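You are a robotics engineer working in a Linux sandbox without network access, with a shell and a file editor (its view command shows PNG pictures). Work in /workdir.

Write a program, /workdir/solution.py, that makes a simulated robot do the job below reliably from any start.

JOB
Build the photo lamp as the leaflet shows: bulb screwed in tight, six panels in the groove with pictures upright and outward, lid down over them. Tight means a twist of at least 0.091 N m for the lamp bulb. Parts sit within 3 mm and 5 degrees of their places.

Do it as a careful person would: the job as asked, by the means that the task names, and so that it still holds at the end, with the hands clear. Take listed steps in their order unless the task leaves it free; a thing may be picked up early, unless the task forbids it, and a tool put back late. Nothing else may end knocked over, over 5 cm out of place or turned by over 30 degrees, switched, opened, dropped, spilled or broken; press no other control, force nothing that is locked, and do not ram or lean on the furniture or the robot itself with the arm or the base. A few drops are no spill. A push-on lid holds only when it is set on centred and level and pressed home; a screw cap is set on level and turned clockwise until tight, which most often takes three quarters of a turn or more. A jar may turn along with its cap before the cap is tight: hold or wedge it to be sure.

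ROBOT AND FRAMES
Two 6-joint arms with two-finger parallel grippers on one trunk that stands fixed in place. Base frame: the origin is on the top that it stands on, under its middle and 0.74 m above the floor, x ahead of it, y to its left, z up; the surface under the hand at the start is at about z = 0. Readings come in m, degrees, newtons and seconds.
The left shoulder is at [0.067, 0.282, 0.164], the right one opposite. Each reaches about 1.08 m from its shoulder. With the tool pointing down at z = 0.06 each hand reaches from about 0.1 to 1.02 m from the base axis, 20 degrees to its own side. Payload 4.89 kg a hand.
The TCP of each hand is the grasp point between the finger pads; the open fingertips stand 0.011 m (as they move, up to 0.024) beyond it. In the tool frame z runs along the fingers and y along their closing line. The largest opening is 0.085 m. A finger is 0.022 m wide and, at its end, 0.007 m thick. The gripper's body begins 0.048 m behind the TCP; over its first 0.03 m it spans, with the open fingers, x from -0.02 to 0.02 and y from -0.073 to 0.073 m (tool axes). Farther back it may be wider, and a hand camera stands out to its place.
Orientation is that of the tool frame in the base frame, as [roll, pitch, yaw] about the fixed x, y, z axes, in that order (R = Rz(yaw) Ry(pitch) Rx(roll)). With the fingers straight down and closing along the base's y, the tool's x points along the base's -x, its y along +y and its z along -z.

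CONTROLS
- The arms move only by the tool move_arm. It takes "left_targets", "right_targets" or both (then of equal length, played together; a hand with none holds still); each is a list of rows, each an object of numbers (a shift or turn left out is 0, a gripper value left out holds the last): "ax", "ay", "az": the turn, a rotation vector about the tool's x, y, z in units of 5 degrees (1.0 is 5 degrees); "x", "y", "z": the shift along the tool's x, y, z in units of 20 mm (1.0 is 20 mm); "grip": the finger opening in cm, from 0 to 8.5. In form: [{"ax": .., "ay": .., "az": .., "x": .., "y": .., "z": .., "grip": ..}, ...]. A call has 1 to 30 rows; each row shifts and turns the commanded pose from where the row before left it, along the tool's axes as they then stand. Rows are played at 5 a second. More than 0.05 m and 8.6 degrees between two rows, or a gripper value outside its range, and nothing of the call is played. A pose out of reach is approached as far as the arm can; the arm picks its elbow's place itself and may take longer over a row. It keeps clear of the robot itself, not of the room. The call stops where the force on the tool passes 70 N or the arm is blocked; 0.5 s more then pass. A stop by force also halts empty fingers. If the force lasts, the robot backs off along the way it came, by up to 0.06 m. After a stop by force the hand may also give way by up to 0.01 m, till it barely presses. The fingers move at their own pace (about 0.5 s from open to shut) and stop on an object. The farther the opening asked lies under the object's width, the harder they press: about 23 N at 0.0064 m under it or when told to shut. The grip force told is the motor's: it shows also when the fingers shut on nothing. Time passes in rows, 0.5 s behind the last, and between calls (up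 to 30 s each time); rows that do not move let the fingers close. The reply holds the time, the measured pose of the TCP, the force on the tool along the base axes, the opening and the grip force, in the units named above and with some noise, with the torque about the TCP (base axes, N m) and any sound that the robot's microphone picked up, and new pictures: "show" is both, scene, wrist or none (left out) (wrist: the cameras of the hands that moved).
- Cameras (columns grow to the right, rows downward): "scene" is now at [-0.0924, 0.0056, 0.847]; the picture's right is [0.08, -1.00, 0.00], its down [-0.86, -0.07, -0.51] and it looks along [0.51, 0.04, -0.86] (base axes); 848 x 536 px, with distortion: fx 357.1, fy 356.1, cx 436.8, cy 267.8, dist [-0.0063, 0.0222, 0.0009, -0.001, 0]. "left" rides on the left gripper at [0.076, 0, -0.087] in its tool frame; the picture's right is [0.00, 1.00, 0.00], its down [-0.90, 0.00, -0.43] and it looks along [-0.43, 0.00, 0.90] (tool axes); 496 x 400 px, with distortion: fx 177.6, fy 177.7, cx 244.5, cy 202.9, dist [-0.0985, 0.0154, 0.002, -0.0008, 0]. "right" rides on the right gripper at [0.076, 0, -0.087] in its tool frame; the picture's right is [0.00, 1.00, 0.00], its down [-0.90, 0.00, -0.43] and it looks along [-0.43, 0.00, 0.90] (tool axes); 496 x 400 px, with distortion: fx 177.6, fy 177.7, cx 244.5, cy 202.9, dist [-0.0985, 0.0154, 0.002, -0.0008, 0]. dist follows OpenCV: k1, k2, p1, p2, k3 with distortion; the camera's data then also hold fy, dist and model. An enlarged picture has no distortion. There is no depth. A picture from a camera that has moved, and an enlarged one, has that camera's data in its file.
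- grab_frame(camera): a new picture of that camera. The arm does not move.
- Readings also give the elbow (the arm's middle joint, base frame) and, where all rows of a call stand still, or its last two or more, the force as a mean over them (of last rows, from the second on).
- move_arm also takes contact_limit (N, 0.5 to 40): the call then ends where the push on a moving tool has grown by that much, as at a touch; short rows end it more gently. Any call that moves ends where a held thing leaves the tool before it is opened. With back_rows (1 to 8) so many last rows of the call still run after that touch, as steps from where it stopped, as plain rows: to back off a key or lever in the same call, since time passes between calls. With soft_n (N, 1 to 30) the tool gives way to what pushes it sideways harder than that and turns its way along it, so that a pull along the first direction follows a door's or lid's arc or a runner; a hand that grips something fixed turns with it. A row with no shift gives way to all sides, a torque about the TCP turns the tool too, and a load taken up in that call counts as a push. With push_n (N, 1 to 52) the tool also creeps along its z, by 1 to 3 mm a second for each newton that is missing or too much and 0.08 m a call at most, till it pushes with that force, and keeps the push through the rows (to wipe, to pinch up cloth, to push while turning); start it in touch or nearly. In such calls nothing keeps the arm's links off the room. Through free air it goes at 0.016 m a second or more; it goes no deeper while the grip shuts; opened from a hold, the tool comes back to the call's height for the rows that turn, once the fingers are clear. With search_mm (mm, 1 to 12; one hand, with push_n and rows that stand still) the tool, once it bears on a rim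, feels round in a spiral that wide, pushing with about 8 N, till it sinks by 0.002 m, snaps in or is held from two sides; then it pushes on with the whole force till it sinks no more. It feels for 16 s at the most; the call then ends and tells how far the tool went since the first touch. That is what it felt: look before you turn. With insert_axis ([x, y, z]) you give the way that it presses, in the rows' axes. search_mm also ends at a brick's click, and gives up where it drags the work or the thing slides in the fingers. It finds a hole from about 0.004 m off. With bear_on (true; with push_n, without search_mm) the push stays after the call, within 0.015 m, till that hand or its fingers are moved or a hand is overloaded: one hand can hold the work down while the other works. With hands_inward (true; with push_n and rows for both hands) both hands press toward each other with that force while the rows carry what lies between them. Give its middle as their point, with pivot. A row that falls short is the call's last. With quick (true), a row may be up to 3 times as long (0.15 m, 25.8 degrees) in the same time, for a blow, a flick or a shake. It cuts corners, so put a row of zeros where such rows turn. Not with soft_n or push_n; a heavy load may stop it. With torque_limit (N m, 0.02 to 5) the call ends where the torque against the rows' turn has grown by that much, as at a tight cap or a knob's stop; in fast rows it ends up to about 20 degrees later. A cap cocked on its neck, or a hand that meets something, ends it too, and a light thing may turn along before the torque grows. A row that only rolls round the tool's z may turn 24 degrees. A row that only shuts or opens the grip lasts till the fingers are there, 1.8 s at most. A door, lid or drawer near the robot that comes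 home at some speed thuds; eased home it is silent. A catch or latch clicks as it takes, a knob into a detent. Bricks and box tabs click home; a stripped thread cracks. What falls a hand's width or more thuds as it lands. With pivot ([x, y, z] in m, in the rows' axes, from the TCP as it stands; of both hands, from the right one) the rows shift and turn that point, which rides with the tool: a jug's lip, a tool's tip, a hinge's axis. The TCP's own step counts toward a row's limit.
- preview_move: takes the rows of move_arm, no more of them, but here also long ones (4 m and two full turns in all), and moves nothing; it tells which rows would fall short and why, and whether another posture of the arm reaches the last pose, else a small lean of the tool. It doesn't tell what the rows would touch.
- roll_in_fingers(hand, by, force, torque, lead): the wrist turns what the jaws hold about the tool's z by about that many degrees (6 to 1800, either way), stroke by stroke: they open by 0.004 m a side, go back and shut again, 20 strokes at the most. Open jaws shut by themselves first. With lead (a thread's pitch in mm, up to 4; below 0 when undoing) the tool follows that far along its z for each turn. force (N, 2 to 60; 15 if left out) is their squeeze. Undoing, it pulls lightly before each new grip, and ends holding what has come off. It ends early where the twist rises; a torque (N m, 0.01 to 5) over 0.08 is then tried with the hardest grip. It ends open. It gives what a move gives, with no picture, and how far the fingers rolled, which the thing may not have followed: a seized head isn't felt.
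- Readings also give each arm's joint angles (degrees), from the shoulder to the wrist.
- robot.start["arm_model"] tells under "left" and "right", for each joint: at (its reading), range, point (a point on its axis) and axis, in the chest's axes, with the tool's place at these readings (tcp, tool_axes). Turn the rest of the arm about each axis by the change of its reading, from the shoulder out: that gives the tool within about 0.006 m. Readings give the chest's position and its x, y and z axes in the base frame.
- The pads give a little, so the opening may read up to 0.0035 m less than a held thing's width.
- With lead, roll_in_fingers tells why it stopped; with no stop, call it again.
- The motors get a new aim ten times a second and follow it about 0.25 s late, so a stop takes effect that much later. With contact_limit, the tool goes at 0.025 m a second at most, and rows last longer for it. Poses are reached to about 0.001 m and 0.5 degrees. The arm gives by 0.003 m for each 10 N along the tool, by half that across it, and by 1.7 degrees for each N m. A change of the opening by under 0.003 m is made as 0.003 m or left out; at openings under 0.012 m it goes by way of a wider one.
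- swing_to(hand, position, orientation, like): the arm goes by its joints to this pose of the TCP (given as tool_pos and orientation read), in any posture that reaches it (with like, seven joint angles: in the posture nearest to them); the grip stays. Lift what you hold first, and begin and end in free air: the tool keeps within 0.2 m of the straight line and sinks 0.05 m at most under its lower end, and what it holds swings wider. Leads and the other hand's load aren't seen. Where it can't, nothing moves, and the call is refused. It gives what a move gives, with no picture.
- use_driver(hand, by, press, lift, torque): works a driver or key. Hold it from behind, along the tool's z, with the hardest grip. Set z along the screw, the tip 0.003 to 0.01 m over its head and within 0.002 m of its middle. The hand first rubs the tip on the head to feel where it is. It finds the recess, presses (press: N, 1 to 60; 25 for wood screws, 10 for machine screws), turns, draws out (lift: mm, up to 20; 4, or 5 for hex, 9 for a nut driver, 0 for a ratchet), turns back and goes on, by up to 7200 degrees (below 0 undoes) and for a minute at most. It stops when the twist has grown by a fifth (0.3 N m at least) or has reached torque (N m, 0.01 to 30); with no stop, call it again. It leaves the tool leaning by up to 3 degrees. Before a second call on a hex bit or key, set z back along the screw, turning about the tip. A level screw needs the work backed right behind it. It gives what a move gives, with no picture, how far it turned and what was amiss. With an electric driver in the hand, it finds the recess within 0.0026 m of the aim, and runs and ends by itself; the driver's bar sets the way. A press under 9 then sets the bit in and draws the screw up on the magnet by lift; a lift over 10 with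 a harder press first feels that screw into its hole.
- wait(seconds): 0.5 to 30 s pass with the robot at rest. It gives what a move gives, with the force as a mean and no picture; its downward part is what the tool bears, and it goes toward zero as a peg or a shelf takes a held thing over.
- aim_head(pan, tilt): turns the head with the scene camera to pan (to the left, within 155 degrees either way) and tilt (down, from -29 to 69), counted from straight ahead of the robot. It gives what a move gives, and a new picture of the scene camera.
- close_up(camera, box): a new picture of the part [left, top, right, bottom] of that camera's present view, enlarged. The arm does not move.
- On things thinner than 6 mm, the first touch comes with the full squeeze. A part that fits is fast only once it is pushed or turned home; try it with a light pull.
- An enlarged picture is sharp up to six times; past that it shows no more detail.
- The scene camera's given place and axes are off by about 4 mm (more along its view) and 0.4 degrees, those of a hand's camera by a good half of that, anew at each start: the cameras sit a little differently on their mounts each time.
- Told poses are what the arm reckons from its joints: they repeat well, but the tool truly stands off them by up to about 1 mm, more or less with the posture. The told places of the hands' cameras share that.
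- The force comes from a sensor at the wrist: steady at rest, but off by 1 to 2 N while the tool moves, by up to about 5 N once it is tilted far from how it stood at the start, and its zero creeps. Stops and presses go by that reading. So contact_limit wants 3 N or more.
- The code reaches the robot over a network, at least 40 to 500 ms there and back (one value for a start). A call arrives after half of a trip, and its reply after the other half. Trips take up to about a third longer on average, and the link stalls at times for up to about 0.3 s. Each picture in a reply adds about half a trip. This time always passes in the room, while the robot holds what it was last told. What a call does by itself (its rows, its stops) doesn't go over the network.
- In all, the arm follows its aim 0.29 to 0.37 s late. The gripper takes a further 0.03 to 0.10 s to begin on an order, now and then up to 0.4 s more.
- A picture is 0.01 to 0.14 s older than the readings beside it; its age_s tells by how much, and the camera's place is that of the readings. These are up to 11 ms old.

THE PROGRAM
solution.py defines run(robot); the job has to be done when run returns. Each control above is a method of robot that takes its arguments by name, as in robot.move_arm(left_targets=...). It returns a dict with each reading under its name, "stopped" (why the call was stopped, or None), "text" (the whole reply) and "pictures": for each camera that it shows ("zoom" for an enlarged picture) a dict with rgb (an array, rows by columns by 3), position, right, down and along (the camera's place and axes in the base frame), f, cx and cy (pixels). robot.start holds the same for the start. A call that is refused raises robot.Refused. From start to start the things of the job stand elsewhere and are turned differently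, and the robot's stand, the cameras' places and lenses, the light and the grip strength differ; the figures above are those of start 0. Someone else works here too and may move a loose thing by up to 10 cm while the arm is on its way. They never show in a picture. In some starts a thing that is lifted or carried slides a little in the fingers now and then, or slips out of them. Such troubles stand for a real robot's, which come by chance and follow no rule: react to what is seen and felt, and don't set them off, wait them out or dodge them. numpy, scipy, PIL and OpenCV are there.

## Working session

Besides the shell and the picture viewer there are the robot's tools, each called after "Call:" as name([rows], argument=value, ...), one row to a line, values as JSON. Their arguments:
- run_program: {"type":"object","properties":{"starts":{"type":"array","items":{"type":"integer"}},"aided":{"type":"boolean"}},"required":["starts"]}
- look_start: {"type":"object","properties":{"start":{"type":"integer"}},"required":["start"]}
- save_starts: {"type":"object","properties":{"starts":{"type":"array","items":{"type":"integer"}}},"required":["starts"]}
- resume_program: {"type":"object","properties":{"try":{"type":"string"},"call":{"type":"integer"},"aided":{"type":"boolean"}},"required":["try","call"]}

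Start 0 reads:
time: 0.0
left_tool_pos: [0.2523, 0.2949, 0.2764]
left_orientation: [-179.9, 0.2, -180.0]
left_wrist_force: [0.0, 0.0, 0.0]
left_ft_torque: [0.0, 0.0, 0.0]
left_grip_width: 0.0853
left_gripper_force: 0.0
left_joint angles: [-2.8, -45.5, 0.0, 127.3, 82.0, 89.9, -2.8]
left_elbow: [-0.242, 0.398, 0.462]
right_tool_pos: [0.3869, 0.0361, 0.3128]
right_orientation: [180.0, 0.0, 180.0]
right_wrist_force: [0.0, 0.0, 0.0]
right_ft_torque: [0.0, 0.0, 0.0]
right_grip_width: 0.0853
right_gripper_force: 0.1
right_joint angles: [40.5, 7.3, 0.0, 87.2, 94.5, 90.0, 40.5]
right_elbow: [0.0958, -0.38, 0.586]
chest position: [-0.0001, 0.0, 0.1641]
chest axes: [[1.0, 0.0, 0.0], [0.0, 1.0, 0.0], [0.0, 0.0, 1.0]]
head pan, tilt: [4.7, 59.5]
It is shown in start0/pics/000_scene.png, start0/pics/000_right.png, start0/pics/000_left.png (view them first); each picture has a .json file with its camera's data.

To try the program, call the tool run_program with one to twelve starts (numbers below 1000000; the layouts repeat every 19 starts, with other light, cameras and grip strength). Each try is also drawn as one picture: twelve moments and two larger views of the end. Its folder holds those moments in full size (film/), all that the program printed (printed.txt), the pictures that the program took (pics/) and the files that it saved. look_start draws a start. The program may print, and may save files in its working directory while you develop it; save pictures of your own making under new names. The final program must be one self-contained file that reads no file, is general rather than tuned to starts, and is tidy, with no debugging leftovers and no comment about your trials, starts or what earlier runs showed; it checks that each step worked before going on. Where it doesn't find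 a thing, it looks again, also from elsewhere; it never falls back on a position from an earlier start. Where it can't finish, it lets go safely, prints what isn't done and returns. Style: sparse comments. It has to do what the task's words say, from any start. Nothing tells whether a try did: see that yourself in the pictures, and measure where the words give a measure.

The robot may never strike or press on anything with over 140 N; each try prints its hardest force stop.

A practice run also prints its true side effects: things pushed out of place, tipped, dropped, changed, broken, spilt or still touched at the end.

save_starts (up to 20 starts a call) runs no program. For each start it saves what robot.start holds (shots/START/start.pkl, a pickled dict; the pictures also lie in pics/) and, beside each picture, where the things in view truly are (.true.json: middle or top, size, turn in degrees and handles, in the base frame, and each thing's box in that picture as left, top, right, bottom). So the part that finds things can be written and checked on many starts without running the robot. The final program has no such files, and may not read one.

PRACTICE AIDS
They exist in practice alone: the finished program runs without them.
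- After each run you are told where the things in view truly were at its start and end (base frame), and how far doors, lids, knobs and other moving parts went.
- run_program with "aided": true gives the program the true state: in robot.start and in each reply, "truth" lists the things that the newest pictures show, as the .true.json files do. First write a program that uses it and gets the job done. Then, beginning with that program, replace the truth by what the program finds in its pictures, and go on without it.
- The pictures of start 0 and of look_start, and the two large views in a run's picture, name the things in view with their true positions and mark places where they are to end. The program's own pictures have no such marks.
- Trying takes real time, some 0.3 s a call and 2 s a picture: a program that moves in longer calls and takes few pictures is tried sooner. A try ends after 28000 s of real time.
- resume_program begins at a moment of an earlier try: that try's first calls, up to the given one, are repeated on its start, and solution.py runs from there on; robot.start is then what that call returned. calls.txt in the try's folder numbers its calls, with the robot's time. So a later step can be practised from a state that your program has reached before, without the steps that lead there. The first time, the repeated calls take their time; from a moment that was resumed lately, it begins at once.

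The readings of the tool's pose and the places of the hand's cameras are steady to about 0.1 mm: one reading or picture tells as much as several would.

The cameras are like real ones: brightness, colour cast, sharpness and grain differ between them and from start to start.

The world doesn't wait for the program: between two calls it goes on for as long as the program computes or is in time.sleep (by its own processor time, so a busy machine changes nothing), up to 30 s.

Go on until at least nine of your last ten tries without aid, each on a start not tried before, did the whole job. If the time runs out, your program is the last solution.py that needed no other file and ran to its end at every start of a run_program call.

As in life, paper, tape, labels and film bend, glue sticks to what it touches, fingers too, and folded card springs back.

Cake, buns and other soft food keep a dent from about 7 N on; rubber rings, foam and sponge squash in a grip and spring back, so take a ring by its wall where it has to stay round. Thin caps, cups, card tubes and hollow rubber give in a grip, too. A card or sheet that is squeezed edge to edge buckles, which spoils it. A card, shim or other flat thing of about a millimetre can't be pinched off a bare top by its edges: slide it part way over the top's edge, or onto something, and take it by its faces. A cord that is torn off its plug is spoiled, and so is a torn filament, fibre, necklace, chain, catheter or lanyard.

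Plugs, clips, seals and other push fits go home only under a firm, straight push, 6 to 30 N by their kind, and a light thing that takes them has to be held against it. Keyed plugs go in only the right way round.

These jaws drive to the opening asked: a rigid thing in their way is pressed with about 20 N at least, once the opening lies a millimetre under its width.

```bash
cd /workdir; ls -laR . | head -50; cat start0/pics/*.json; nproc; free -g; python3 -V
```

```text
.:
total 16
drwxr-xr-x  4 agent agent 4096 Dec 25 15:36 .
drwxr-xr-x 22 root  root  4096 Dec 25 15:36 ..
drwxr-xr-x  2 agent agent 4096 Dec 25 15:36 pics
drwxr-xr-x  3 agent agent 4096 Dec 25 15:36 start0

./pics:
total 8
drwxr-xr-x 2 agent agent 4096 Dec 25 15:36 .
drwxr-xr-x 4 agent agent 4096 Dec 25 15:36 ..

./start0:
total 12
drwxr-xr-x 3 agent agent 4096 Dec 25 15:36 .
drwxr-xr-x 4 agent agent 4096 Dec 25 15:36 ..
drwxr-xr-x 2 agent agent 4096 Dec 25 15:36 pics

./start0/pics:
total 1156
drwxr-xr-x 2 agent agent   4096 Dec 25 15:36 .
drwxr-xr-x 3 agent agent   4096 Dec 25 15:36 ..
-rw-r--r-- 1 agent agent    274 Jan  1  1970 000_left.json
-rw-r--r-- 1 agent agent 297161 Jan  1  1970 000_left.png
-rw-r--r-- 1 agent agent    271 Jan  1  1970 000_right.json
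-rw-r--r-- 1 agent agent 279291 Jan  1  1970 000_right.png
-rw-r--r-- 1 agent agent    275 Jan  1  1970 000_scene.json
-rw-r--r-- 1 agent agent 579320 Jan  1  1970 000_scene.png
{"position": [0.1766, 0.2954, 0.3636], "right": [0.0002, 1.0, -0.0016], "down": [0.9012, 0.0005, 0.4334], "along": [0.4334, -0.0015, -0.9012], "f": 177.6, "cx": 244.5, "cy": 202.9, "fy": 177.7, "dist": [-0.0985, 0.0154, 0.002, -0.0008, 0], "model": "radial", "age_s": 0.034}{"position": [0.3111, 0.0367, 0.4002], "right": [-0.0005, 1.0, 0.0007], "down": [0.903, 0.0001, 0.4297], "along": [0.4297, 0.0009, -0.903], "f": 177.6, "cx": 244.5, "cy": 202.9, "fy": 177.7, "dist": [-0.0985, 0.0154, 0.002, -0.0008, 0], "model": "radial", "age_s": 0.024}{"position": [-0.0924, 0.0056, 0.847], "right": [0.0818, -0.9967, 0.0], "down": [-0.8592, -0.0705, -0.5068], "along": [0.5051, 0.0414, -0.862], "f": 357.1, "cx": 436.8, "cy": 267.8, "fy": 356.1, "dist": [-0.0063, 0.0222, 0.0009, -0.001, 0], "model": "radial", "age_s": 0.036}2
               total        used        free      shared  buff/cache   available
Mem:               3           0           3           0           0           3
Swap:              0           0           0
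Python 3.13.15
```

View /workdir/start0/pics/000_scene.png

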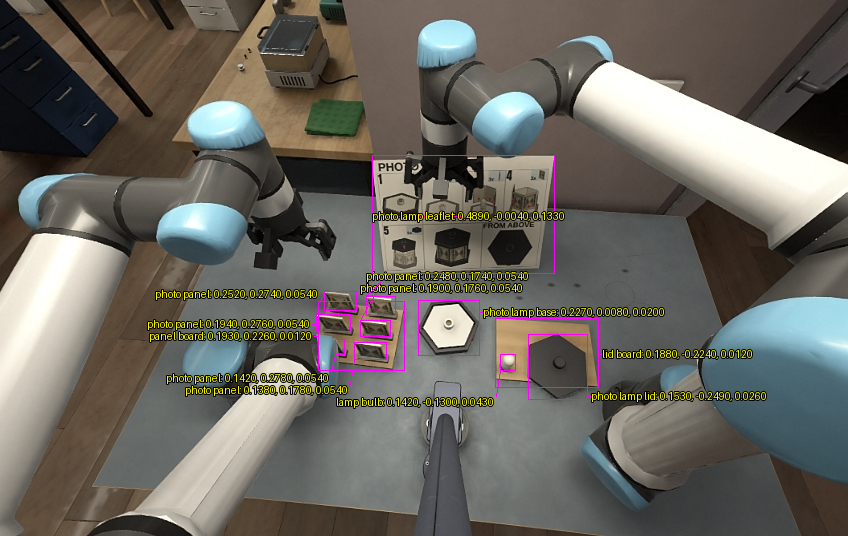

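View /workdir/start0/pics/000_right.png

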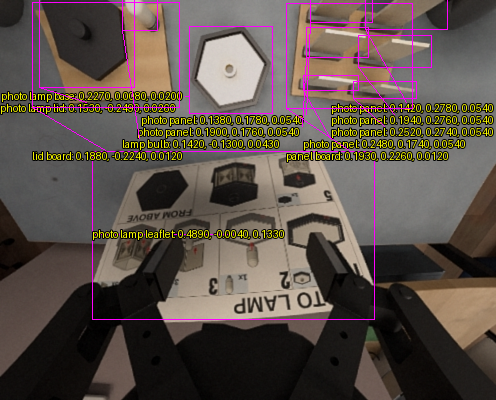

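View /workdir/start0/pics/000_left.png

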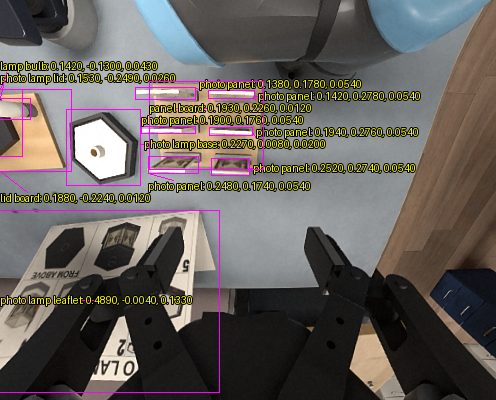

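Call:
save_starts(starts=[0,1,2,3,4,5,6,7,8,9,10,11,12,13,14,15,16,17,18])

```text
shots/0: start.pkl, pics/000_scene.true.json, pics/000_right.true.json, pics/000_left.true.json
shots/1: start.pkl, pics/000_scene.true.json, pics/000_right.true.json, pics/000_left.true.json
shots/2: start.pkl, pics/000_scene.true.json, pics/000_right.true.json, pics/000_left.true.json
shots/3: start.pkl, pics/000_scene.true.json, pics/000_right.true.json, pics/000_left.true.json
shots/4: start.pkl, pics/000_scene.true.json, pics/000_right.true.json, pics/000_left.true.json
shots/5: start.pkl, pics/000_scene.true.json, pics/000_right.true.json, pics/000_left.true.json
shots/6: start.pkl, pics/000_scene.true.json, pics/000_right.true.json, pics/000_left.true.json
shots/7: start.pkl, pics/000_scene.true.json, pics/000_right.true.json, pics/000_left.true.json
shots/8: start.pkl, pics/000_scene.true.json, pics/000_right.true.json, pics/000_left.true.json
shots/9: start.pkl, pics/000_scene.true.json, pics/000_right.true.json, pics/000_left.true.json
shots/10: start.pkl, pics/000_scene.true.json, pics/000_right.true.json, pics/000_left.true.json
shots/11: start.pkl, pics/000_scene.true.json, pics/000_right.true.json, pics/000_left.true.json
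shots/12: start.pkl, pics/000_scene.true.json, pics/000_right.true.json, pics/000_left.true.json
shots/13: start.pkl, pics/000_scene.true.json, pics/000_right.true.json, pics/000_left.true.json
shots/14: start.pkl, pics/000_scene.true.json, pics/000_right.true.json, pics/000_left.true.json
shots/15: start.pkl, pics/000_scene.true.json, pics/000_right.true.json, pics/000_left.true.json
shots/16: start.pkl, pics/000_scene.true.json, pics/000_right.true.json, pics/000_left.true.json
shots/17: start.pkl, pics/000_scene.true.json, pics/000_right.true.json, pics/000_left.true.json
shots/18: start.pkl, pics/000_scene.true.json, pics/000_right.true.json, pics/000_left.true.json
```

```bash
cd /workdir; ls shots/0/pics; cat shots/0/pics/000_scene.true.json; python3 -c "
import pickle
s=pickle.load(open('shots/0/start.pkl','rb'))
for k,v in s.items():
    if k=='pictures':
        for c,p in v.items(): print(c,{a:(b if a!='rgb' else b.shape) for a,b in p.items()})
    else: print(k,repr(v))
"; pip list 2>/dev/null
```

```text
000_left.json
000_left.png
000_left.true.json
000_right.json
000_right.png
000_right.true.json
000_scene.json
000_scene.png
000_scene.true.json
{"time_s": 0.0, "things": [{"name": "photo lamp base", "centre": [0.227, 0.008, 0.02], "size": [0.15, 0.13, 0.04], "yaw": -19.0, "tilt": 0, "foot_top_z": [0.0, 0.04], "box": [418, 300, 479, 355]}, {"name": "photo panel", "centre": [0.142, 0.278, 0.054], "size": [0.059, 0.004, 0.09], "yaw": -92.0, "tilt": 3, "foot_top_z": [0.009, 0.099], "box": [335, 339, 344, 354]}, {"name": "photo panel", "centre": [0.194, 0.276, 0.054], "size": [0.059, 0.004, 0.09], "yaw": -92.0, "tilt": 0, "foot_top_z": [0.009, 0.099], "box": [316, 314, 350, 331]}, {"name": "photo panel", "centre": [0.252, 0.274, 0.054], "size": [0.059, 0.004, 0.09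], "yaw": -92.0, "tilt": 3, "foot_top_z": [0.009, 0.099], "box": [324, 291, 356, 310]}, {"name": "photo panel", "centre": [0.138, 0.178, 0.054], "size": [0.059, 0.004, 0.09], "yaw": -92.0, "tilt": 3, "foot_top_z": [0.009, 0.099], "box": [354, 342, 386, 359]}, {"name": "photo panel", "centre": [0.19, 0.176, 0.054], "size": [0.059, 0.004, 0.09], "yaw": -92.0, "tilt": 0, "foot_top_z": [0.009, 0.099], "box": [360, 320, 390, 336]}, {"name": "photo panel", "centre": [0.248, 0.174, 0.054], "size": [0.059, 0.004, 0.09], "yaw": -92.0, "tilt": 3, "foot_top_z": [0.009, 0.099], "box": [366, 296, 395, 315]}, {"name": "photo lamp lid", "centre": [0.153, -0.249, 0.026], "size": [0.15, 0.13, 0.034], "yaw": -4.0, "tilt": 0, "foot_top_z": [0.009, 0.043], "box": [528, 334, 587, 399]}, {"name": "lamp bulb", "centre": [0.142, -0.13, 0.043], "size": [0.026, 0.026, 0.066], "yaw": -89.0, "tilt": 0, "foot_top_z": [0.01, 0.076], "box": [500, 354, 515, 370]}, {"name": "photo lamp leaflet", "centre": [0.489, -0.004, 0.133], "size": [0.42, 0.193, 0.265], "yaw": -83.0, "tilt": 0, "foot_top_z": [0.0, 0.265], "box": [372, 155, 554, 273]}, {"name": "panel board", "centre": [0.193, 0.226, 0.012], "size": [0.196, 0.15, 0.023], "yaw": -92.0, "tilt": 0, "foot_top_z": [0.0, 0.023], "box": [318, 301, 404, 370]}, {"name": "lid board", "centre": [0.188, -0.224, 0.012], "size": [0.23, 0.15, 0.023], "yaw": -89.0, "tilt": 0, "foot_top_z": [0.0, 0.023], "box": [495, 318, 598, 387]}]}stopped None
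text 'time: 0.0\nleft_tool_pos: [0.2523, 0.2949, 0.2764]\nleft_orientation: [-179.9, 0.2, -180.0]\nleft_wrist_force: [0.0, 0.0, 0.0]\nleft_ft_torque: [0.0, 0.0, 0.0]\nleft_grip_width: 0.0853\nleft_gripper_force: 0.0\nleft_joint angles: [-2.8, -45.5, 0.0, 127.3, 82.0, 89.9, -2.8]\nleft_elbow: [-0.242, 0.398, 0.462]\nright_tool_pos: [0.3869, 0.0361, 0.3128]\nright_orientation: [180.0, 0.0, 180.0]\nright_wrist_force: [0.0, 0.0, 0.0]\nright_ft_torque: [0.0, 0.0, 0.0]\nright_grip_width: 0.0853\nright_gripper_force: 0.1\nright_joint angles: [40.5, 7.3, 0.0, 87.2, 94.5, 90.0, 40.5]\nright_elbow: [0.0958, -0.38, 0.586]\nchest position: [-0.0001, 0.0, 0.1641]\nchest axes: [[1.0, 0.0, 0.0], [0.0, 1.0, 0.0], [0.0, 0.0, 1.0]]\nhead pan, tilt: [4.7, 59.5]'
time 0.0
left_tool_pos [0.2523, 0.2949, 0.2764]
left_orientation [-179.9, 0.2, -180.0]
left_wrist_force [0.0, 0.0, 0.0]
left_ft_torque [0.0, 0.0, 0.0]
left_grip_width 0.0853
left_gripper_force 0.0
left_joint angles [-2.8, -45.5, 0.0, 127.3, 82.0, 89.9, -2.8]
left_elbow [-0.242, 0.398, 0.462]
right_tool_pos [0.3869, 0.0361, 0.3128]
right_orientation [180.0, 0.0, 180.0]
right_wrist_force [0.0, 0.0, 0.0]
right_ft_torque [0.0, 0.0, 0.0]
right_grip_width 0.0853
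right_gripper_force 0.1
right_joint angles [40.5, 7.3, 0.0, 87.2, 94.5, 90.0, 40.5]
right_elbow [0.0958, -0.38, 0.586]
chest position [-0.0001, 0.0, 0.1641]
chest axes [[1.0, 0.0, 0.0], [0.0, 1.0, 0.0], [0.0, 0.0, 1.0]]
head pan, tilt [4.7, 59.5]
scene {'position': array([-0.0924,  0.0056,  0.847 ]), 'right': array([ 0.0818, -0.9967,  0.    ]), 'down': array([-0.8592, -0.0705, -0.5068]), 'along': array([ 0.5051,  0.0414, -0.862 ]), 'f': 357.1, 'cx': 436.8, 'cy': 267.8, 'fy': 356.1, 'dist': array([-0.0063,  0.0222,  0.0009, -0.001 ,  0.    ]), 'model': 'radial', 'age_s': 0.036, 'rgb': (536, 848, 3)}
right {'position': array([0.3111, 0.0367, 0.4002]), 'right': array([-5.e-04,  1.e+00,  7.e-04]), 'down': array([9.030e-01, 1.000e-04, 4.297e-01]), 'along': array([ 4.297e-01,  9.000e-04, -9.030e-01]), 'f': 177.6, 'cx': 244.5, 'cy': 202.9, 'fy': 177.7, 'dist': array([-0.0985,  0.0154,  0.002 , -0.0008,  0.    ]), 'model': 'radial', 'age_s': 0.024, 'rgb': (400, 496, 3)}
left {'position': array([0.1766, 0.2954, 0.3636]), 'right': array([ 2.0e-04,  1.0e+00, -1.6e-03]), 'down': array([9.012e-01, 5.000e-04, 4.334e-01]), 'along': array([ 0.4334, -0.0015, -0.9012]), 'f': 177.6, 'cx': 244.5, 'cy': 202.9, 'fy': 177.7, 'dist': array([-0.0985,  0.0154,  0.002 , -0.0008,  0.    ]), 'model': 'radial', 'age_s': 0.034, 'rgb': (400, 496, 3)}
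arm_model {'left': {'at': [-2.84, -45.49, 0.0, 127.28, 82.03, 89.89, -2.85], 'range': [[-170.0, 170.0], [-95.0, 112.0], [0.0, 0.0], [2.0, 164.0], [-66.0, 273.0], [-170.0, 170.0], [-175.0, 175.0]], 'point': [[0.06, 0.42, 0.0], [0.0668, 0.2822, 0.0], [0.0668, 0.2822, 0.0], [-0.2424, 0.398, 0.298], [0.1451, 0.4172, 0.354], [0.1514, 0.2904, 0.354], [0.2517, 0.2952, 0.2544]], 'axis': [[0.0, 0.0, -1.0], [-0.0495, 0.9988, 0.0], [0.0, 0.0, 0.0], [-0.0495, 0.9988, 0.0], [0.0495, -0.9988, 0.0], [0.9988, 0.0495, 0.0042], [-0.0043, 0.0017, 1.0]], 'slides': [False, False, False, False, False, False, False], 'tcp': [0.2523, 0.2949, 0.1123], 'tool_axes': [[-1.0, 0.0002, -0.0043], [0.0002, 1.0, -0.0017], [0.0043, -0.0017, -1.0]]}, 'right': {'at': [40.55, 7.27, 0.0, 87.23, 94.53, 89.99, 40.53], 'range': [[-170.0, 170.0], [-95.0, 112.0], [0.0, 0.0], [2.0, 164.0], [-66.0, 273.0], [-170.0, 170.0], [-175.0, 175.0]], 'point': [[0.06, -0.42, 0.0], [-0.0297, -0.3151, 0.0], [-0.0297, -0.3151, 0.0], [0.0963, -0.3797, 0.4216], [0.3933, -0.1257, 0.3908], [0.3107, -0.0292, 0.3908], [0.3867, 0.0359, 0.2909]], 'axis': [[0.0, 0.0, 1.0], [-0.6501, 0.7599, 0.0], [0.0, 0.0, 0.0], [-0.6501, 0.7599, 0.0], [0.6501, -0.7599, 0.0], [-0.7599, -0.6501, -0.0005], [0.0003, 0.0004, -1.0]], 'slides': [False, False, False, False, False, False, False], 'tcp': [0.3868, 0.0359, 0.1489], 'tool_axes': [[-1.0, -0.0002, -0.0003], [-0.0002, 1.0, 0.0004], [0.0003, 0.0004, -1.0]]}}
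```

```bash
cd /workdir; python3 -c "
import json,pickle
for s in range(19):
    st=pickle.load(open(f'shots/{s}/start.pkl','rb'))
    print('== ',s, st['left_tool_pos'], st['left_orientation'], st['right_tool_pos'], st['right_orientation'], st['head pan, tilt'], st['chest position'])
    seen={}
    for c in ['scene','left','right']:
        for t in json.load(open(f'shots/{s}/pics/000_{c}.true.json'))['things']:
            seen[(t['name'],tuple(t['centre']))]=t
    for k,t in seen.items(): print('  ',t['name'],t['centre'],t['size'],t['yaw'],t['tilt'],t['foot_top_z'], {a:b for a,b in t.items() if a not in ('name','centre','size','yaw','tilt','foot_top_z','box')} or '')
" > truth.txt; head -90 truth.txt; grep -v "photo panel" truth.txt | tail -95
python3 -c "
from PIL import Image
W=Image.new('RGB',(424*4,300*5))
for s in range(19):
    im=Image.open(f'shots/{s}/pics/000_scene.png').crop((212,120,636,420))
    W.paste(im,((s%4)*424,(s//4)*300))
W.save('all.png')
"
```

```text
==  0 [0.2523, 0.2949, 0.2764] [-179.9, 0.2, -180.0] [0.3869, 0.0361, 0.3128] [180.0, 0.0, 180.0] [4.7, 59.5] [-0.0001, 0.0, 0.1641]
   photo lamp base [0.227, 0.008, 0.02] [0.15, 0.13, 0.04] -19.0 0 [0.0, 0.04] 
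   photo panel [0.142, 0.278, 0.054] [0.059, 0.004, 0.09] -92.0 3 [0.009, 0.099] 
   photo panel [0.194, 0.276, 0.054] [0.059, 0.004, 0.09] -92.0 0 [0.009, 0.099] 
   photo panel [0.252, 0.274, 0.054] [0.059, 0.004, 0.09] -92.0 3 [0.009, 0.099] 
   photo panel [0.138, 0.178, 0.054] [0.059, 0.004, 0.09] -92.0 3 [0.009, 0.099] 
   photo panel [0.19, 0.176, 0.054] [0.059, 0.004, 0.09] -92.0 0 [0.009, 0.099] 
   photo panel [0.248, 0.174, 0.054] [0.059, 0.004, 0.09] -92.0 3 [0.009, 0.099] 
   photo lamp lid [0.153, -0.249, 0.026] [0.15, 0.13, 0.034] -4.0 0 [0.009, 0.043] 
   lamp bulb [0.142, -0.13, 0.043] [0.026, 0.026, 0.066] -89.0 0 [0.01, 0.076] 
   photo lamp leaflet [0.489, -0.004, 0.133] [0.42, 0.193, 0.265] -83.0 0 [0.0, 0.265] 
   panel board [0.193, 0.226, 0.012] [0.196, 0.15, 0.023] -92.0 0 [0.0, 0.023] 
   lid board [0.188, -0.224, 0.012] [0.23, 0.15, 0.023] -89.0 0 [0.0, 0.023] 
==  1 [0.5606, 0.0221, 0.3132] [-180.0, 0.0, -180.0] [0.5716, -0.5299, 0.2633] [180.0, 0.1, 179.9] [-24.1, 60.3] [0.0, -0.0002, 0.1641]
   photo lamp base [0.271, -0.186, 0.02] [0.15, 0.13, 0.04] 146.0 0 [0.0, 0.04] 
   photo panel [0.189, 0.077, 0.054] [0.059, 0.004, 0.09] -92.0 3 [0.009, 0.099] 
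   photo panel [0.242, 0.075, 0.054] [0.059, 0.004, 0.09] -92.0 0 [0.009, 0.099] 
   photo panel [0.299, 0.073, 0.054] [0.059, 0.004, 0.09] -92.0 3 [0.009, 0.099] 
   photo panel [0.186, -0.023, 0.054] [0.059, 0.004, 0.09] -92.0 3 [0.009, 0.099] 
   photo panel [0.238, -0.025, 0.054] [0.059, 0.004, 0.09] -92.0 0 [0.009, 0.099] 
   photo panel [0.295, -0.027, 0.054] [0.059, 0.004, 0.09] -92.0 3 [0.009, 0.099] 
   photo lamp lid [0.229, -0.521, 0.026] [0.15, 0.13, 0.034] -73.0 0 [0.009, 0.043] 
   photo lamp leaflet [0.495, -0.088, 0.133] [0.42, 0.193, 0.265] -92.0 0 [0.0, 0.265] 
   folded cleaning cloth [0.89, 0.21, 0.13] [0.161, 0.168, 0.02] 180.0 0 [0.119, 0.141] 
   panel board [0.24, 0.025, 0.012] [0.196, 0.15, 0.023] -92.0 0 [0.0, 0.023] 
   lid board [0.222, -0.423, 0.012] [0.23, 0.15, 0.023] -92.0 0 [0.0, 0.023] 
==  2 [0.6433, 0.0736, 0.2648] [180.0, 0.0, -180.0] [0.5915, -0.495, 0.3258] [180.0, 0.0, 180.0] [-25.1, 68.8] [0.0001, -0.0002, 0.1641]
   photo lamp base [0.29, -0.136, 0.02] [0.15, 0.13, 0.04] 83.0 0 [0.0, 0.04] 
   photo panel [0.174, 0.134, 0.054] [0.059, 0.004, 0.09] -88.0 3 [0.009, 0.099] 
   photo panel [0.226, 0.136, 0.054] [0.059, 0.004, 0.09] -88.0 0 [0.009, 0.099] 
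   photo panel [0.283, 0.139, 0.054] [0.059, 0.004, 0.09] -88.0 3 [0.009, 0.099] 
   photo panel [0.178, 0.034, 0.054] [0.059, 0.004, 0.09] -88.0 3 [0.009, 0.099] 
   photo panel [0.23, 0.037, 0.054] [0.059, 0.004, 0.09] -88.0 0 [0.009, 0.099] 
   photo panel [0.288, 0.039, 0.054] [0.059, 0.004, 0.09] -88.0 3 [0.009, 0.099] 
   photo lamp lid [0.232, -0.482, 0.026] [0.15, 0.13, 0.034] 81.0 0 [0.009, 0.043] 
   folded cleaning cloth [0.89, 0.26, 0.13] [0.161, 0.168, 0.02] 180.0 0 [0.119, 0.141] 
   photo lamp leaflet [0.526, -0.219, 0.133] [0.42, 0.193, 0.265] -93.0 0 [0.0, 0.265] 
==  3 [0.5191, 0.2122, 0.3143] [180.0, 0.0, 179.9] [0.5192, -0.2133, 0.3446] [180.0, 0.0, 179.9] [-11.1, 63.5] [-0.0, 0.0001, 0.1641]
   photo lamp base [0.299, -0.077, 0.02] [0.15, 0.13, 0.04] -79.0 0 [0.0, 0.04] 
   photo panel [0.217, 0.176, 0.054] [0.059, 0.004, 0.09] -87.0 3 [0.009, 0.099] 
   photo panel [0.27, 0.18, 0.054] [0.059, 0.004, 0.09] -87.0 0 [0.009, 0.099] 
   photo panel [0.327, 0.183, 0.054] [0.059, 0.004, 0.09] -87.0 3 [0.009, 0.099] 
   photo panel [0.223, 0.076, 0.054] [0.059, 0.004, 0.09] -87.0 3 [0.009, 0.099] 
   photo panel [0.276, 0.08, 0.054] [0.059, 0.004, 0.09] -87.0 0 [0.009, 0.099] 
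   photo panel [0.333, 0.083, 0.054] [0.059, 0.004, 0.09] -87.0 3 [0.009, 0.099] 
   photo lamp lid [0.322, -0.426, 0.026] [0.15, 0.13, 0.034] 25.0 0 [0.009, 0.043] 
   lamp bulb [0.34, -0.248, 0.022] [0.026, 0.026, 0.066] -125.0 90 [0.006, 0.037] 
   photo lamp leaflet [0.559, -0.203, 0.133] [0.42, 0.193, 0.265] -90.0 0 [0.0, 0.265] 
   panel board [0.273, 0.13, 0.012] [0.196, 0.15, 0.023] -87.0 0 [0.0, 0.023] 
   lid board [0.3, -0.325, 0.012] [0.23, 0.15, 0.023] -93.0 0 [0.0, 0.023] 
==  4 [0.6013, 0.2605, 0.3012] [180.0, 0.1, -180.0] [0.5323, -0.1786, 0.2891] [-180.0, 0.0, 179.9] [-18.2, 62.9] [0.0001, 0.0001, 0.1642]
   photo lamp base [0.282, -0.043, 0.02] [0.15, 0.13, 0.04] 9.0 0 [0.0, 0.04] 
   photo panel [0.225, 0.204, 0.054] [0.059, 0.004, 0.09] -93.0 3 [0.009, 0.099] 
   photo panel [0.278, 0.201, 0.054] [0.059, 0.004, 0.09] -93.0 0 [0.009, 0.099] 
   photo panel [0.335, 0.199, 0.054] [0.059, 0.004, 0.09] -93.0 3 [0.009, 0.099] 
   photo panel [0.22, 0.104, 0.054] [0.059, 0.004, 0.09] -93.0 3 [0.009, 0.099] 
   photo panel [0.273, 0.101, 0.054] [0.059, 0.004, 0.09] -93.0 0 [0.009, 0.099] 
   photo panel [0.33, 0.099, 0.054] [0.059, 0.004, 0.09] -93.0 3 [0.009, 0.099] 
   photo lamp lid [0.333, -0.374, 0.025] [0.15, 0.13, 0.034] 34.0 7 [0.0, 0.05] 
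   lamp bulb [0.29, -0.232, 0.022] [0.026, 0.026, 0.066] 12.0 90 [0.009, 0.035] 
   photo lamp leaflet [0.554, -0.107, 0.133] [0.42, 0.193, 0.265] -93.0 0 [0.0, 0.265] 
   lid board [0.293, -0.279, 0.012] [0.23, 0.15, 0.023] -87.0 0 [0.0, 0.023] 
   folded cleaning cloth [0.94, 0.36, 0.13] [0.161, 0.168, 0.02] 180.0 0 [0.119, 0.141] 
==  5 [0.5105, 0.303, 0.3301] [-180.0, 0.0, 180.0] [0.4674, -0.0843, 0.2681] [179.9, 0.1, -179.9] [-12.4, 65.0] [0.0001, -0.0, 0.164]
   photo lamp base [0.284, -0.032, 0.02] [0.15, 0.13, 0.04] -21.0 0 [0.0, 0.04] 
   photo panel [0.187, 0.225, 0.054] [0.059, 0.004, 0.09] -90.0 3 [0.009, 0.099] 
   photo panel [0.24, 0.225, 0.054] [0.059, 0.004, 0.09] -90.0 0 [0.009, 0.099] 
   photo panel [0.297, 0.225, 0.054] [0.059, 0.004, 0.09] -90.0 3 [0.009, 0.099] 
   photo panel [0.187, 0.125, 0.054] [0.059, 0.004, 0.09] -90.0 3 [0.009, 0.099] 
   photo panel [0.24, 0.125, 0.054] [0.059, 0.004, 0.09] -90.0 0 [0.009, 0.099] 
   photo panel [0.297, 0.125, 0.054] [0.059, 0.004, 0.09] -90.0 3 [0.009, 0.099] 
   photo lamp lid [0.283, -0.308, 0.026] [0.15, 0.13, 0.034] -21.0 0 [0.009, 0.043] 
   lamp bulb [0.222, -0.172, 0.022] [0.026, 0.026, 0.066] -7.0 90 [0.009, 0.035] 
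   photo lamp leaflet [0.508, -0.052, 0.133] [0.42, 0.193, 0.265] -87.0 0 [0.0, 0.265] 
   lid board [0.24, -0.27, 0.012] [0.23, 0.15, 0.023] -90.0 0 [0.0, 0.023] 
   panel board [0.24, 0.175, 0.012] [0.196, 0.15, 0.023] -90.0 0 [0.0, 0.023] 
   folded cleaning cloth [0.89, 0.36, 0.13] [0.161, 0.168, 0.02] 180.0 0 [0.119, 0.141] 
==  6 [0.6287, 0.3558, 0.2576] [-180.0, -0.1, 180.0] [0.5424, -0.1428, 0.2946] [179.9, 0.0, 179.9] [-23.9, 54.8] [-0.0001, -0.0001, 0.1641]
   photo lamp base [0.29, -0.003, 0.02] [0.15, 0.13, 0.04] -88.0 0 [0.0, 0.04] 
   photo panel [0.242, 0.25, 0.054] [0.059, 0.004, 0.09] -88.0 3 [0.009, 0.099] 
   photo panel [0.295, 0.251, 0.054] [0.059, 0.004, 0.09] -88.0 0 [0.009, 0.099] 
   photo panel [0.352, 0.253, 0.054] [0.059, 0.004, 0.09] -88.0 3 [0.009, 0.099] 
   photo panel [0.246, 0.15, 0.054] [0.059, 0.004, 0.09] -88.0 3 [0.009, 0.099] 
   photo panel [0.298, 0.151, 0.054] [0.059, 0.004, 0.09] -88.0 0 [0.009, 0.099] 
   photo panel [0.356, 0.153, 0.054] [0.059, 0.004, 0.09] -88.0 3 [0.009, 0.099] 
   photo lamp lid [0.243, -0.31, 0.024] [0.15, 0.13, 0.034] -123.0 7 [-0.004, 0.052] 
   lamp bulb [0.284, -0.19, 0.022] [0.026, 0.026, 0.066] -113.0 90 [0.006, 0.037] 
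   photo lamp leaflet [0.578, -0.023, 0.133] [0.42, 0.193, 0.265] -96.0 0 [0.0, 0.265] 
   folded cleaning cloth [0.94, 0.41, 0.13] [0.161, 0.168, 0.02] 180.0 0 [0.119, 0.141] 
   lid board [0.314, -0.233, 0.012] [0.23, 0.15, 0.023] -96.0 0 [0.0, 0.023] 
   photo lamp leaflet [0.508, -0.052, 0.133] [0.42, 0.193, 0.265] -87.0 0 [0.0, 0.265] 
   lid board [0.24, -0.27, 0.012] [0.23, 0.15, 0.023] -90.0 0 [0.0, 0.023] 
   panel board [0.24, 0.175, 0.012] [0.196, 0.15, 0.023] -90.0 0 [0.0, 0.023] 
   folded cleaning cloth [0.89, 0.36, 0.13] [0.161, 0.168, 0.02] 180.0 0 [0.119, 0.141] 
==  6 [0.6287, 0.3558, 0.2576] [-180.0, -0.1, 180.0] [0.5424, -0.1428, 0.2946] [179.9, 0.0, 179.9] [-23.9, 54.8] [-0.0001, -0.0001, 0.1641]
   photo lamp base [0.29, -0.003, 0.02] [0.15, 0.13, 0.04] -88.0 0 [0.0, 0.04] 
   photo lamp lid [0.243, -0.31, 0.024] [0.15, 0.13, 0.034] -123.0 7 [-0.004, 0.052] 
   lamp bulb [0.284, -0.19, 0.022] [0.026, 0.026, 0.066] -113.0 90 [0.006, 0.037] 
   photo lamp leaflet [0.578, -0.023, 0.133] [0.42, 0.193, 0.265] -96.0 0 [0.0, 0.265] 
   folded cleaning cloth [0.94, 0.41, 0.13] [0.161, 0.168, 0.02] 180.0 0 [0.119, 0.141] 
   lid board [0.314, -0.233, 0.012] [0.23, 0.15, 0.023] -96.0 0 [0.0, 0.023] 
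   panel board [0.297, 0.201, 0.012] [0.196, 0.15, 0.023] -88.0 0 [0.0, 0.023] 
==  7 [0.5154, 0.2225, 0.3185] [-180.0, 0.0, -180.0] [0.5539, -0.279, 0.2891] [-180.0, 0.0, 179.9] [-17.9, 63.2] [0.0, -0.0, 0.164]
   photo lamp base [0.302, -0.086, 0.02] [0.15, 0.13, 0.04] -134.0 0 [0.0, 0.04] 
   photo lamp lid [0.324, -0.369, 0.026] [0.15, 0.13, 0.034] 85.0 0 [0.009, 0.043] 
   lamp bulb [0.342, -0.225, 0.022] [0.026, 0.026, 0.066] 140.0 90 [0.009, 0.035] 
   photo lamp leaflet [0.539, -0.033, 0.133] [0.42, 0.193, 0.265] -88.0 0 [0.0, 0.265] 
   lid board [0.284, -0.314, 0.012] [0.23, 0.15, 0.023] -99.0 0 [0.0, 0.023] 
   panel board [0.29, 0.133, 0.012] [0.196, 0.15, 0.023] -87.0 0 [0.0, 0.023] 
==  8 [0.5522, 0.099, 0.2939] [180.0, 0.0, -180.0] [0.5594, -0.4025, 0.278] [-180.0, 0.0, 180.0] [-15.7, 60.4] [0.0001, 0.0003, 0.164]
   photo lamp base [0.339, -0.134, 0.02] [0.15, 0.13, 0.04] -7.0 0 [0.0, 0.04] 
   photo lamp lid [0.298, -0.474, 0.026] [0.15, 0.13, 0.034] -52.0 0 [0.009, 0.043] 
   lamp bulb [0.278, -0.333, 0.022] [0.026, 0.026, 0.066] -129.0 90 [0.009, 0.035] 
   photo lamp leaflet [0.571, -0.18, 0.133] [0.42, 0.193, 0.265] -97.0 0 [0.0, 0.265] 
   lid board [0.308, -0.407, 0.012] [0.23, 0.15, 0.023] -70.0 0 [0.0, 0.023] 
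   panel board [0.278, 0.072, 0.012] [0.196, 0.15, 0.023] -80.0 0 [0.0, 0.023] 
==  9 [0.6024, 0.2302, 0.323] [-180.0, 0.0, 180.0] [0.5947, -0.27, 0.2927] [180.0, 0.0, 179.9] [-15.5, 60.7] [-0.0, -0.0001, 0.1639]
   photo lamp base [0.269, -0.092, 0.02] [0.15, 0.13, 0.04] 41.0 0 [0.0, 0.04] 
   photo lamp lid [0.243, -0.397, 0.026] [0.15, 0.13, 0.034] 151.0 0 [0.009, 0.043] 
   lamp bulb [0.328, -0.255, 0.022] [0.026, 0.026, 0.066] -88.0 90 [0.006, 0.037] 
   photo lamp leaflet [0.56, -0.178, 0.133] [0.42, 0.193, 0.265] -86.0 0 [0.0, 0.265] 
   folded cleaning cloth [0.94, 0.31, 0.13] [0.161, 0.168, 0.02] 180.0 0 [0.119, 0.141] 
   lid board [0.286, -0.334, 0.012] [0.23, 0.15, 0.023] -89.0 0 [0.0, 0.023] 
==  10 [0.526, 0.1953, 0.2862] [-180.0, 0.0, 180.0] [0.5149, -0.2224, 0.3143] [180.0, 0.0, 179.9] [-13.2, 64.9] [-0.0, 0.0001, 0.1638]
   photo lamp base [0.253, -0.086, 0.02] [0.15, 0.13, 0.04] 94.0 0 [0.0, 0.04] 
   photo lamp lid [0.254, -0.414, 0.026] [0.15, 0.13, 0.034] 17.0 0 [0.009, 0.043] 
   lamp bulb [0.26, -0.219, 0.022] [0.026, 0.026, 0.066] -38.0 90 [0.009, 0.035] 
   photo lamp leaflet [0.506, 0.011, 0.133] [0.42, 0.193, 0.265] -89.0 0 [0.0, 0.265] 
   panel board [0.241, 0.115, 0.012] [0.196, 0.15, 0.023] -94.0 0 [0.0, 0.023] 
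   folded cleaning cloth [0.89, 0.31, 0.13] [0.161, 0.168, 0.02] 180.0 0 [0.119, 0.141] 
   lid board [0.246, -0.314, 0.012] [0.23, 0.15, 0.023] -89.0 0 [0.0, 0.023] 
==  11 [0.5365, 0.1648, 0.259] [180.0, -0.1, 180.0] [0.5131, -0.2278, 0.2518] [-179.9, 0.0, -180.0] [-10.9, 63.7] [-0.0, 0.0001, 0.1641]
   photo lamp base [0.325, -0.096, 0.02] [0.15, 0.13, 0.04] 172.0 0 [0.0, 0.04] 
   photo lamp lid [0.254, -0.403, 0.026] [0.15, 0.13, 0.034] -97.0 0 [0.009, 0.043] 
   lamp bulb [0.332, -0.225, 0.022] [0.026, 0.026, 0.066] -108.0 90 [0.006, 0.037] 
   photo lamp leaflet [0.579, -0.135, 0.133] [0.42, 0.193, 0.265] -101.0 0 [0.0, 0.265] 
   lid board [0.281, -0.311, 0.012] [0.23, 0.15, 0.023] -91.0 0 [0.0, 0.023] 
   panel board [0.295, 0.114, 0.012] [0.196, 0.15, 0.023] -86.0 0 [0.0, 0.023] 
   folded cleaning cloth [0.94, 0.31, 0.13] [0.161, 0.168, 0.02] 180.0 0 [0.119, 0.141] 
==  12 [0.648, 0.4339, 0.2464] [180.0, 0.0, 179.9] [0.5575, -0.0595, 0.3447] [-180.0, 0.0, 179.9] [-12.2, 56.2] [0.0001, 0.0001, 0.1641]
   photo lamp base [0.318, -0.009, 0.02] [0.15, 0.13, 0.04] -17.0 0 [0.0, 0.04] 
   photo lamp lid [0.345, -0.327, 0.024] [0.15, 0.13, 0.034] 83.0 5 [-0.003, 0.05] 
   lamp bulb [0.297, -0.212, 0.022] [0.026, 0.026, 0.066] -64.0 90 [0.009, 0.035] 
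   photo lamp leaflet [0.551, -0.058, 0.133] [0.42, 0.193, 0.265] -91.0 0 [0.0, 0.265] 
   folded cleaning cloth [0.94, 0.41, 0.13] [0.161, 0.168, 0.02] 180.0 0 [0.119, 0.141] 
==  13 [0.5316, 0.3319, 0.2714] [-180.0, 0.0, 179.9] [0.5095, -0.236, 0.2836] [-180.0, 0.1, 179.9] [-24.6, 57.6] [0.0, -0.0001, 0.1639]
   photo lamp base [0.326, -0.046, 0.02] [0.15, 0.13, 0.04] 3.0 0 [0.0, 0.04] 
   photo lamp lid [0.305, -0.343, 0.026] [0.15, 0.13, 0.034] -162.0 0 [0.009, 0.043] 
   lamp bulb [0.276, -0.243, 0.022] [0.026, 0.026, 0.066] -65.0 90 [0.009, 0.035] 
   photo lamp leaflet [0.583, 0.005, 0.133] [0.42, 0.193, 0.265] -88.0 0 [0.0, 0.265] 
   lid board [0.28, -0.278, 0.012] [0.23, 0.15, 0.023] -77.0 0 [0.0, 0.023] 
   panel board [0.275, 0.167, 0.012] [0.196, 0.15, 0.023] -86.0 0 [0.0, 0.023] 
   folded cleaning cloth [0.94, 0.36, 0.13] [0.161, 0.168, 0.02] 180.0 0 [0.119, 0.141] 
==  14 [0.5461, 0.1306, 0.3394] [-180.0, 0.0, 179.9] [0.6231, -0.5065, 0.2493] [-180.0, 0.1, 180.0] [-32.8, 57.9] [0.0, -0.0, 0.164]
   photo lamp base [0.254, -0.124, 0.02] [0.15, 0.13, 0.04] 167.0 0 [0.0, 0.04] 
   photo lamp lid [0.246, -0.471, 0.026] [0.15, 0.13, 0.034] -22.0 0 [0.009, 0.043] 
   lamp bulb [0.271, -0.266, 0.022] [0.026, 0.026, 0.066] 129.0 91 [0.005, 0.038] 
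   photo lamp leaflet [0.521, -0.166, 0.133] [0.42, 0.193, 0.265] -97.0 0 [0.0, 0.265] 
   folded cleaning cloth [0.89, 0.26, 0.13] [0.161, 0.168, 0.02] 180.0 0 [0.119, 0.141] 
==  15 [0.5265, 0.1936, 0.2596] [-180.0, 0.0, 179.9] [0.5812, -0.3418, 0.3461] [-180.0, 0.0, 179.9] [-21.9, 55.8] [-0.0, 0.0001, 0.1643]
   photo lamp base [0.274, -0.098, 0.02] [0.15, 0.13, 0.04] -81.0 0 [0.0, 0.04] 
   photo lamp lid [0.308, -0.405, 0.026] [0.15, 0.13, 0.034] 175.0 0 [0.009, 0.043] 
   lamp bulb [0.309, -0.262, 0.022] [0.026, 0.026, 0.066] -117.0 90 [0.009, 0.035] 
   photo lamp leaflet [0.576, -0.033, 0.133] [0.42, 0.193, 0.265] -77.0 0 [0.0, 0.265] 
   panel board [0.293, 0.126, 0.012] [0.196, 0.15, 0.023] -81.0 0 [0.0, 0.023] 
   folded cleaning cloth [0.94, 0.31, 0.13] [0.161, 0.168, 0.02] 180.0 0 [0.119, 0.141] 
==  16 [0.3824, 0.41, 0.2568] [180.0, 0.0, 179.9] [0.5583, -0.0546, 0.2956] [179.9, 0.0, 179.9] [-8.3, 64.2] [0.0001, 0.0, 0.164]
   photo lamp base [0.258, 0.019, 0.02] [0.15, 0.13, 0.04] 165.0 0 [0.0, 0.04] 
   photo lamp lid [0.285, -0.257, 0.026] [0.15, 0.13, 0.034] 98.0 0 [0.009, 0.043] 
   lamp bulb [0.262, -0.123, 0.022] [0.026, 0.026, 0.066] -91.0 90 [0.006, 0.037] 
   photo lamp leaflet [0.514, 0.02, 0.133] [0.42, 0.193, 0.265] -85.0 0 [0.0, 0.265] 
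   panel board [0.237, 0.232, 0.012] [0.196, 0.15, 0.023] -94.0 0 [0.0, 0.023] 
==  17 [0.4685, 0.3083, 0.3501] [-180.0, 0.0, -180.0] [0.5357, -0.1678, 0.3257] [180.0, -0.1, 179.9] [-18.0, 67.0] [-0.0, -0.0, 0.164]
   photo lamp base [0.285, -0.041, 0.02] [0.15, 0.13, 0.04] 108.0 0 [0.0, 0.04] 
   photo lamp lid [0.22, -0.346, 0.026] [0.15, 0.13, 0.034] -23.0 0 [0.009, 0.043] 
   lamp bulb [0.296, -0.221, 0.022] [0.026, 0.026, 0.066] -82.0 90 [0.009, 0.035] 
   photo lamp leaflet [0.508, -0.108, 0.133] [0.42, 0.193, 0.265] -85.0 0 [0.0, 0.265] 
   panel board [0.242, 0.17, 0.012] [0.196, 0.15, 0.023] -88.0 0 [0.0, 0.023] 
   lid board [0.259, -0.267, 0.012] [0.23, 0.15, 0.023] -89.0 0 [0.0, 0.023] 
==  18 [0.5257, 0.2967, 0.3302] [-179.9, 0.0, -179.9] [0.6196, -0.219, 0.304] [-180.0, -0.1, -180.0] [-12.0, 54.8] [0.0001, 0.0002, 0.1639]
   photo lamp base [0.327, -0.053, 0.02] [0.15, 0.13, 0.04] -177.0 0 [0.0, 0.04] 
   photo lamp lid [0.229, -0.353, 0.025] [0.15, 0.13, 0.034] -112.0 7 [-0.004, 0.054] 
   lamp bulb [0.325, -0.185, 0.022] [0.026, 0.026, 0.066] 174.0 90 [0.006, 0.037] 
   photo lamp leaflet [0.545, -0.046, 0.133] [0.42, 0.193, 0.265] -87.0 0 [0.0, 0.265] 
   panel board [0.288, 0.179, 0.012] [0.196, 0.15, 0.023] -81.0 0 [0.0, 0.023] 
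```

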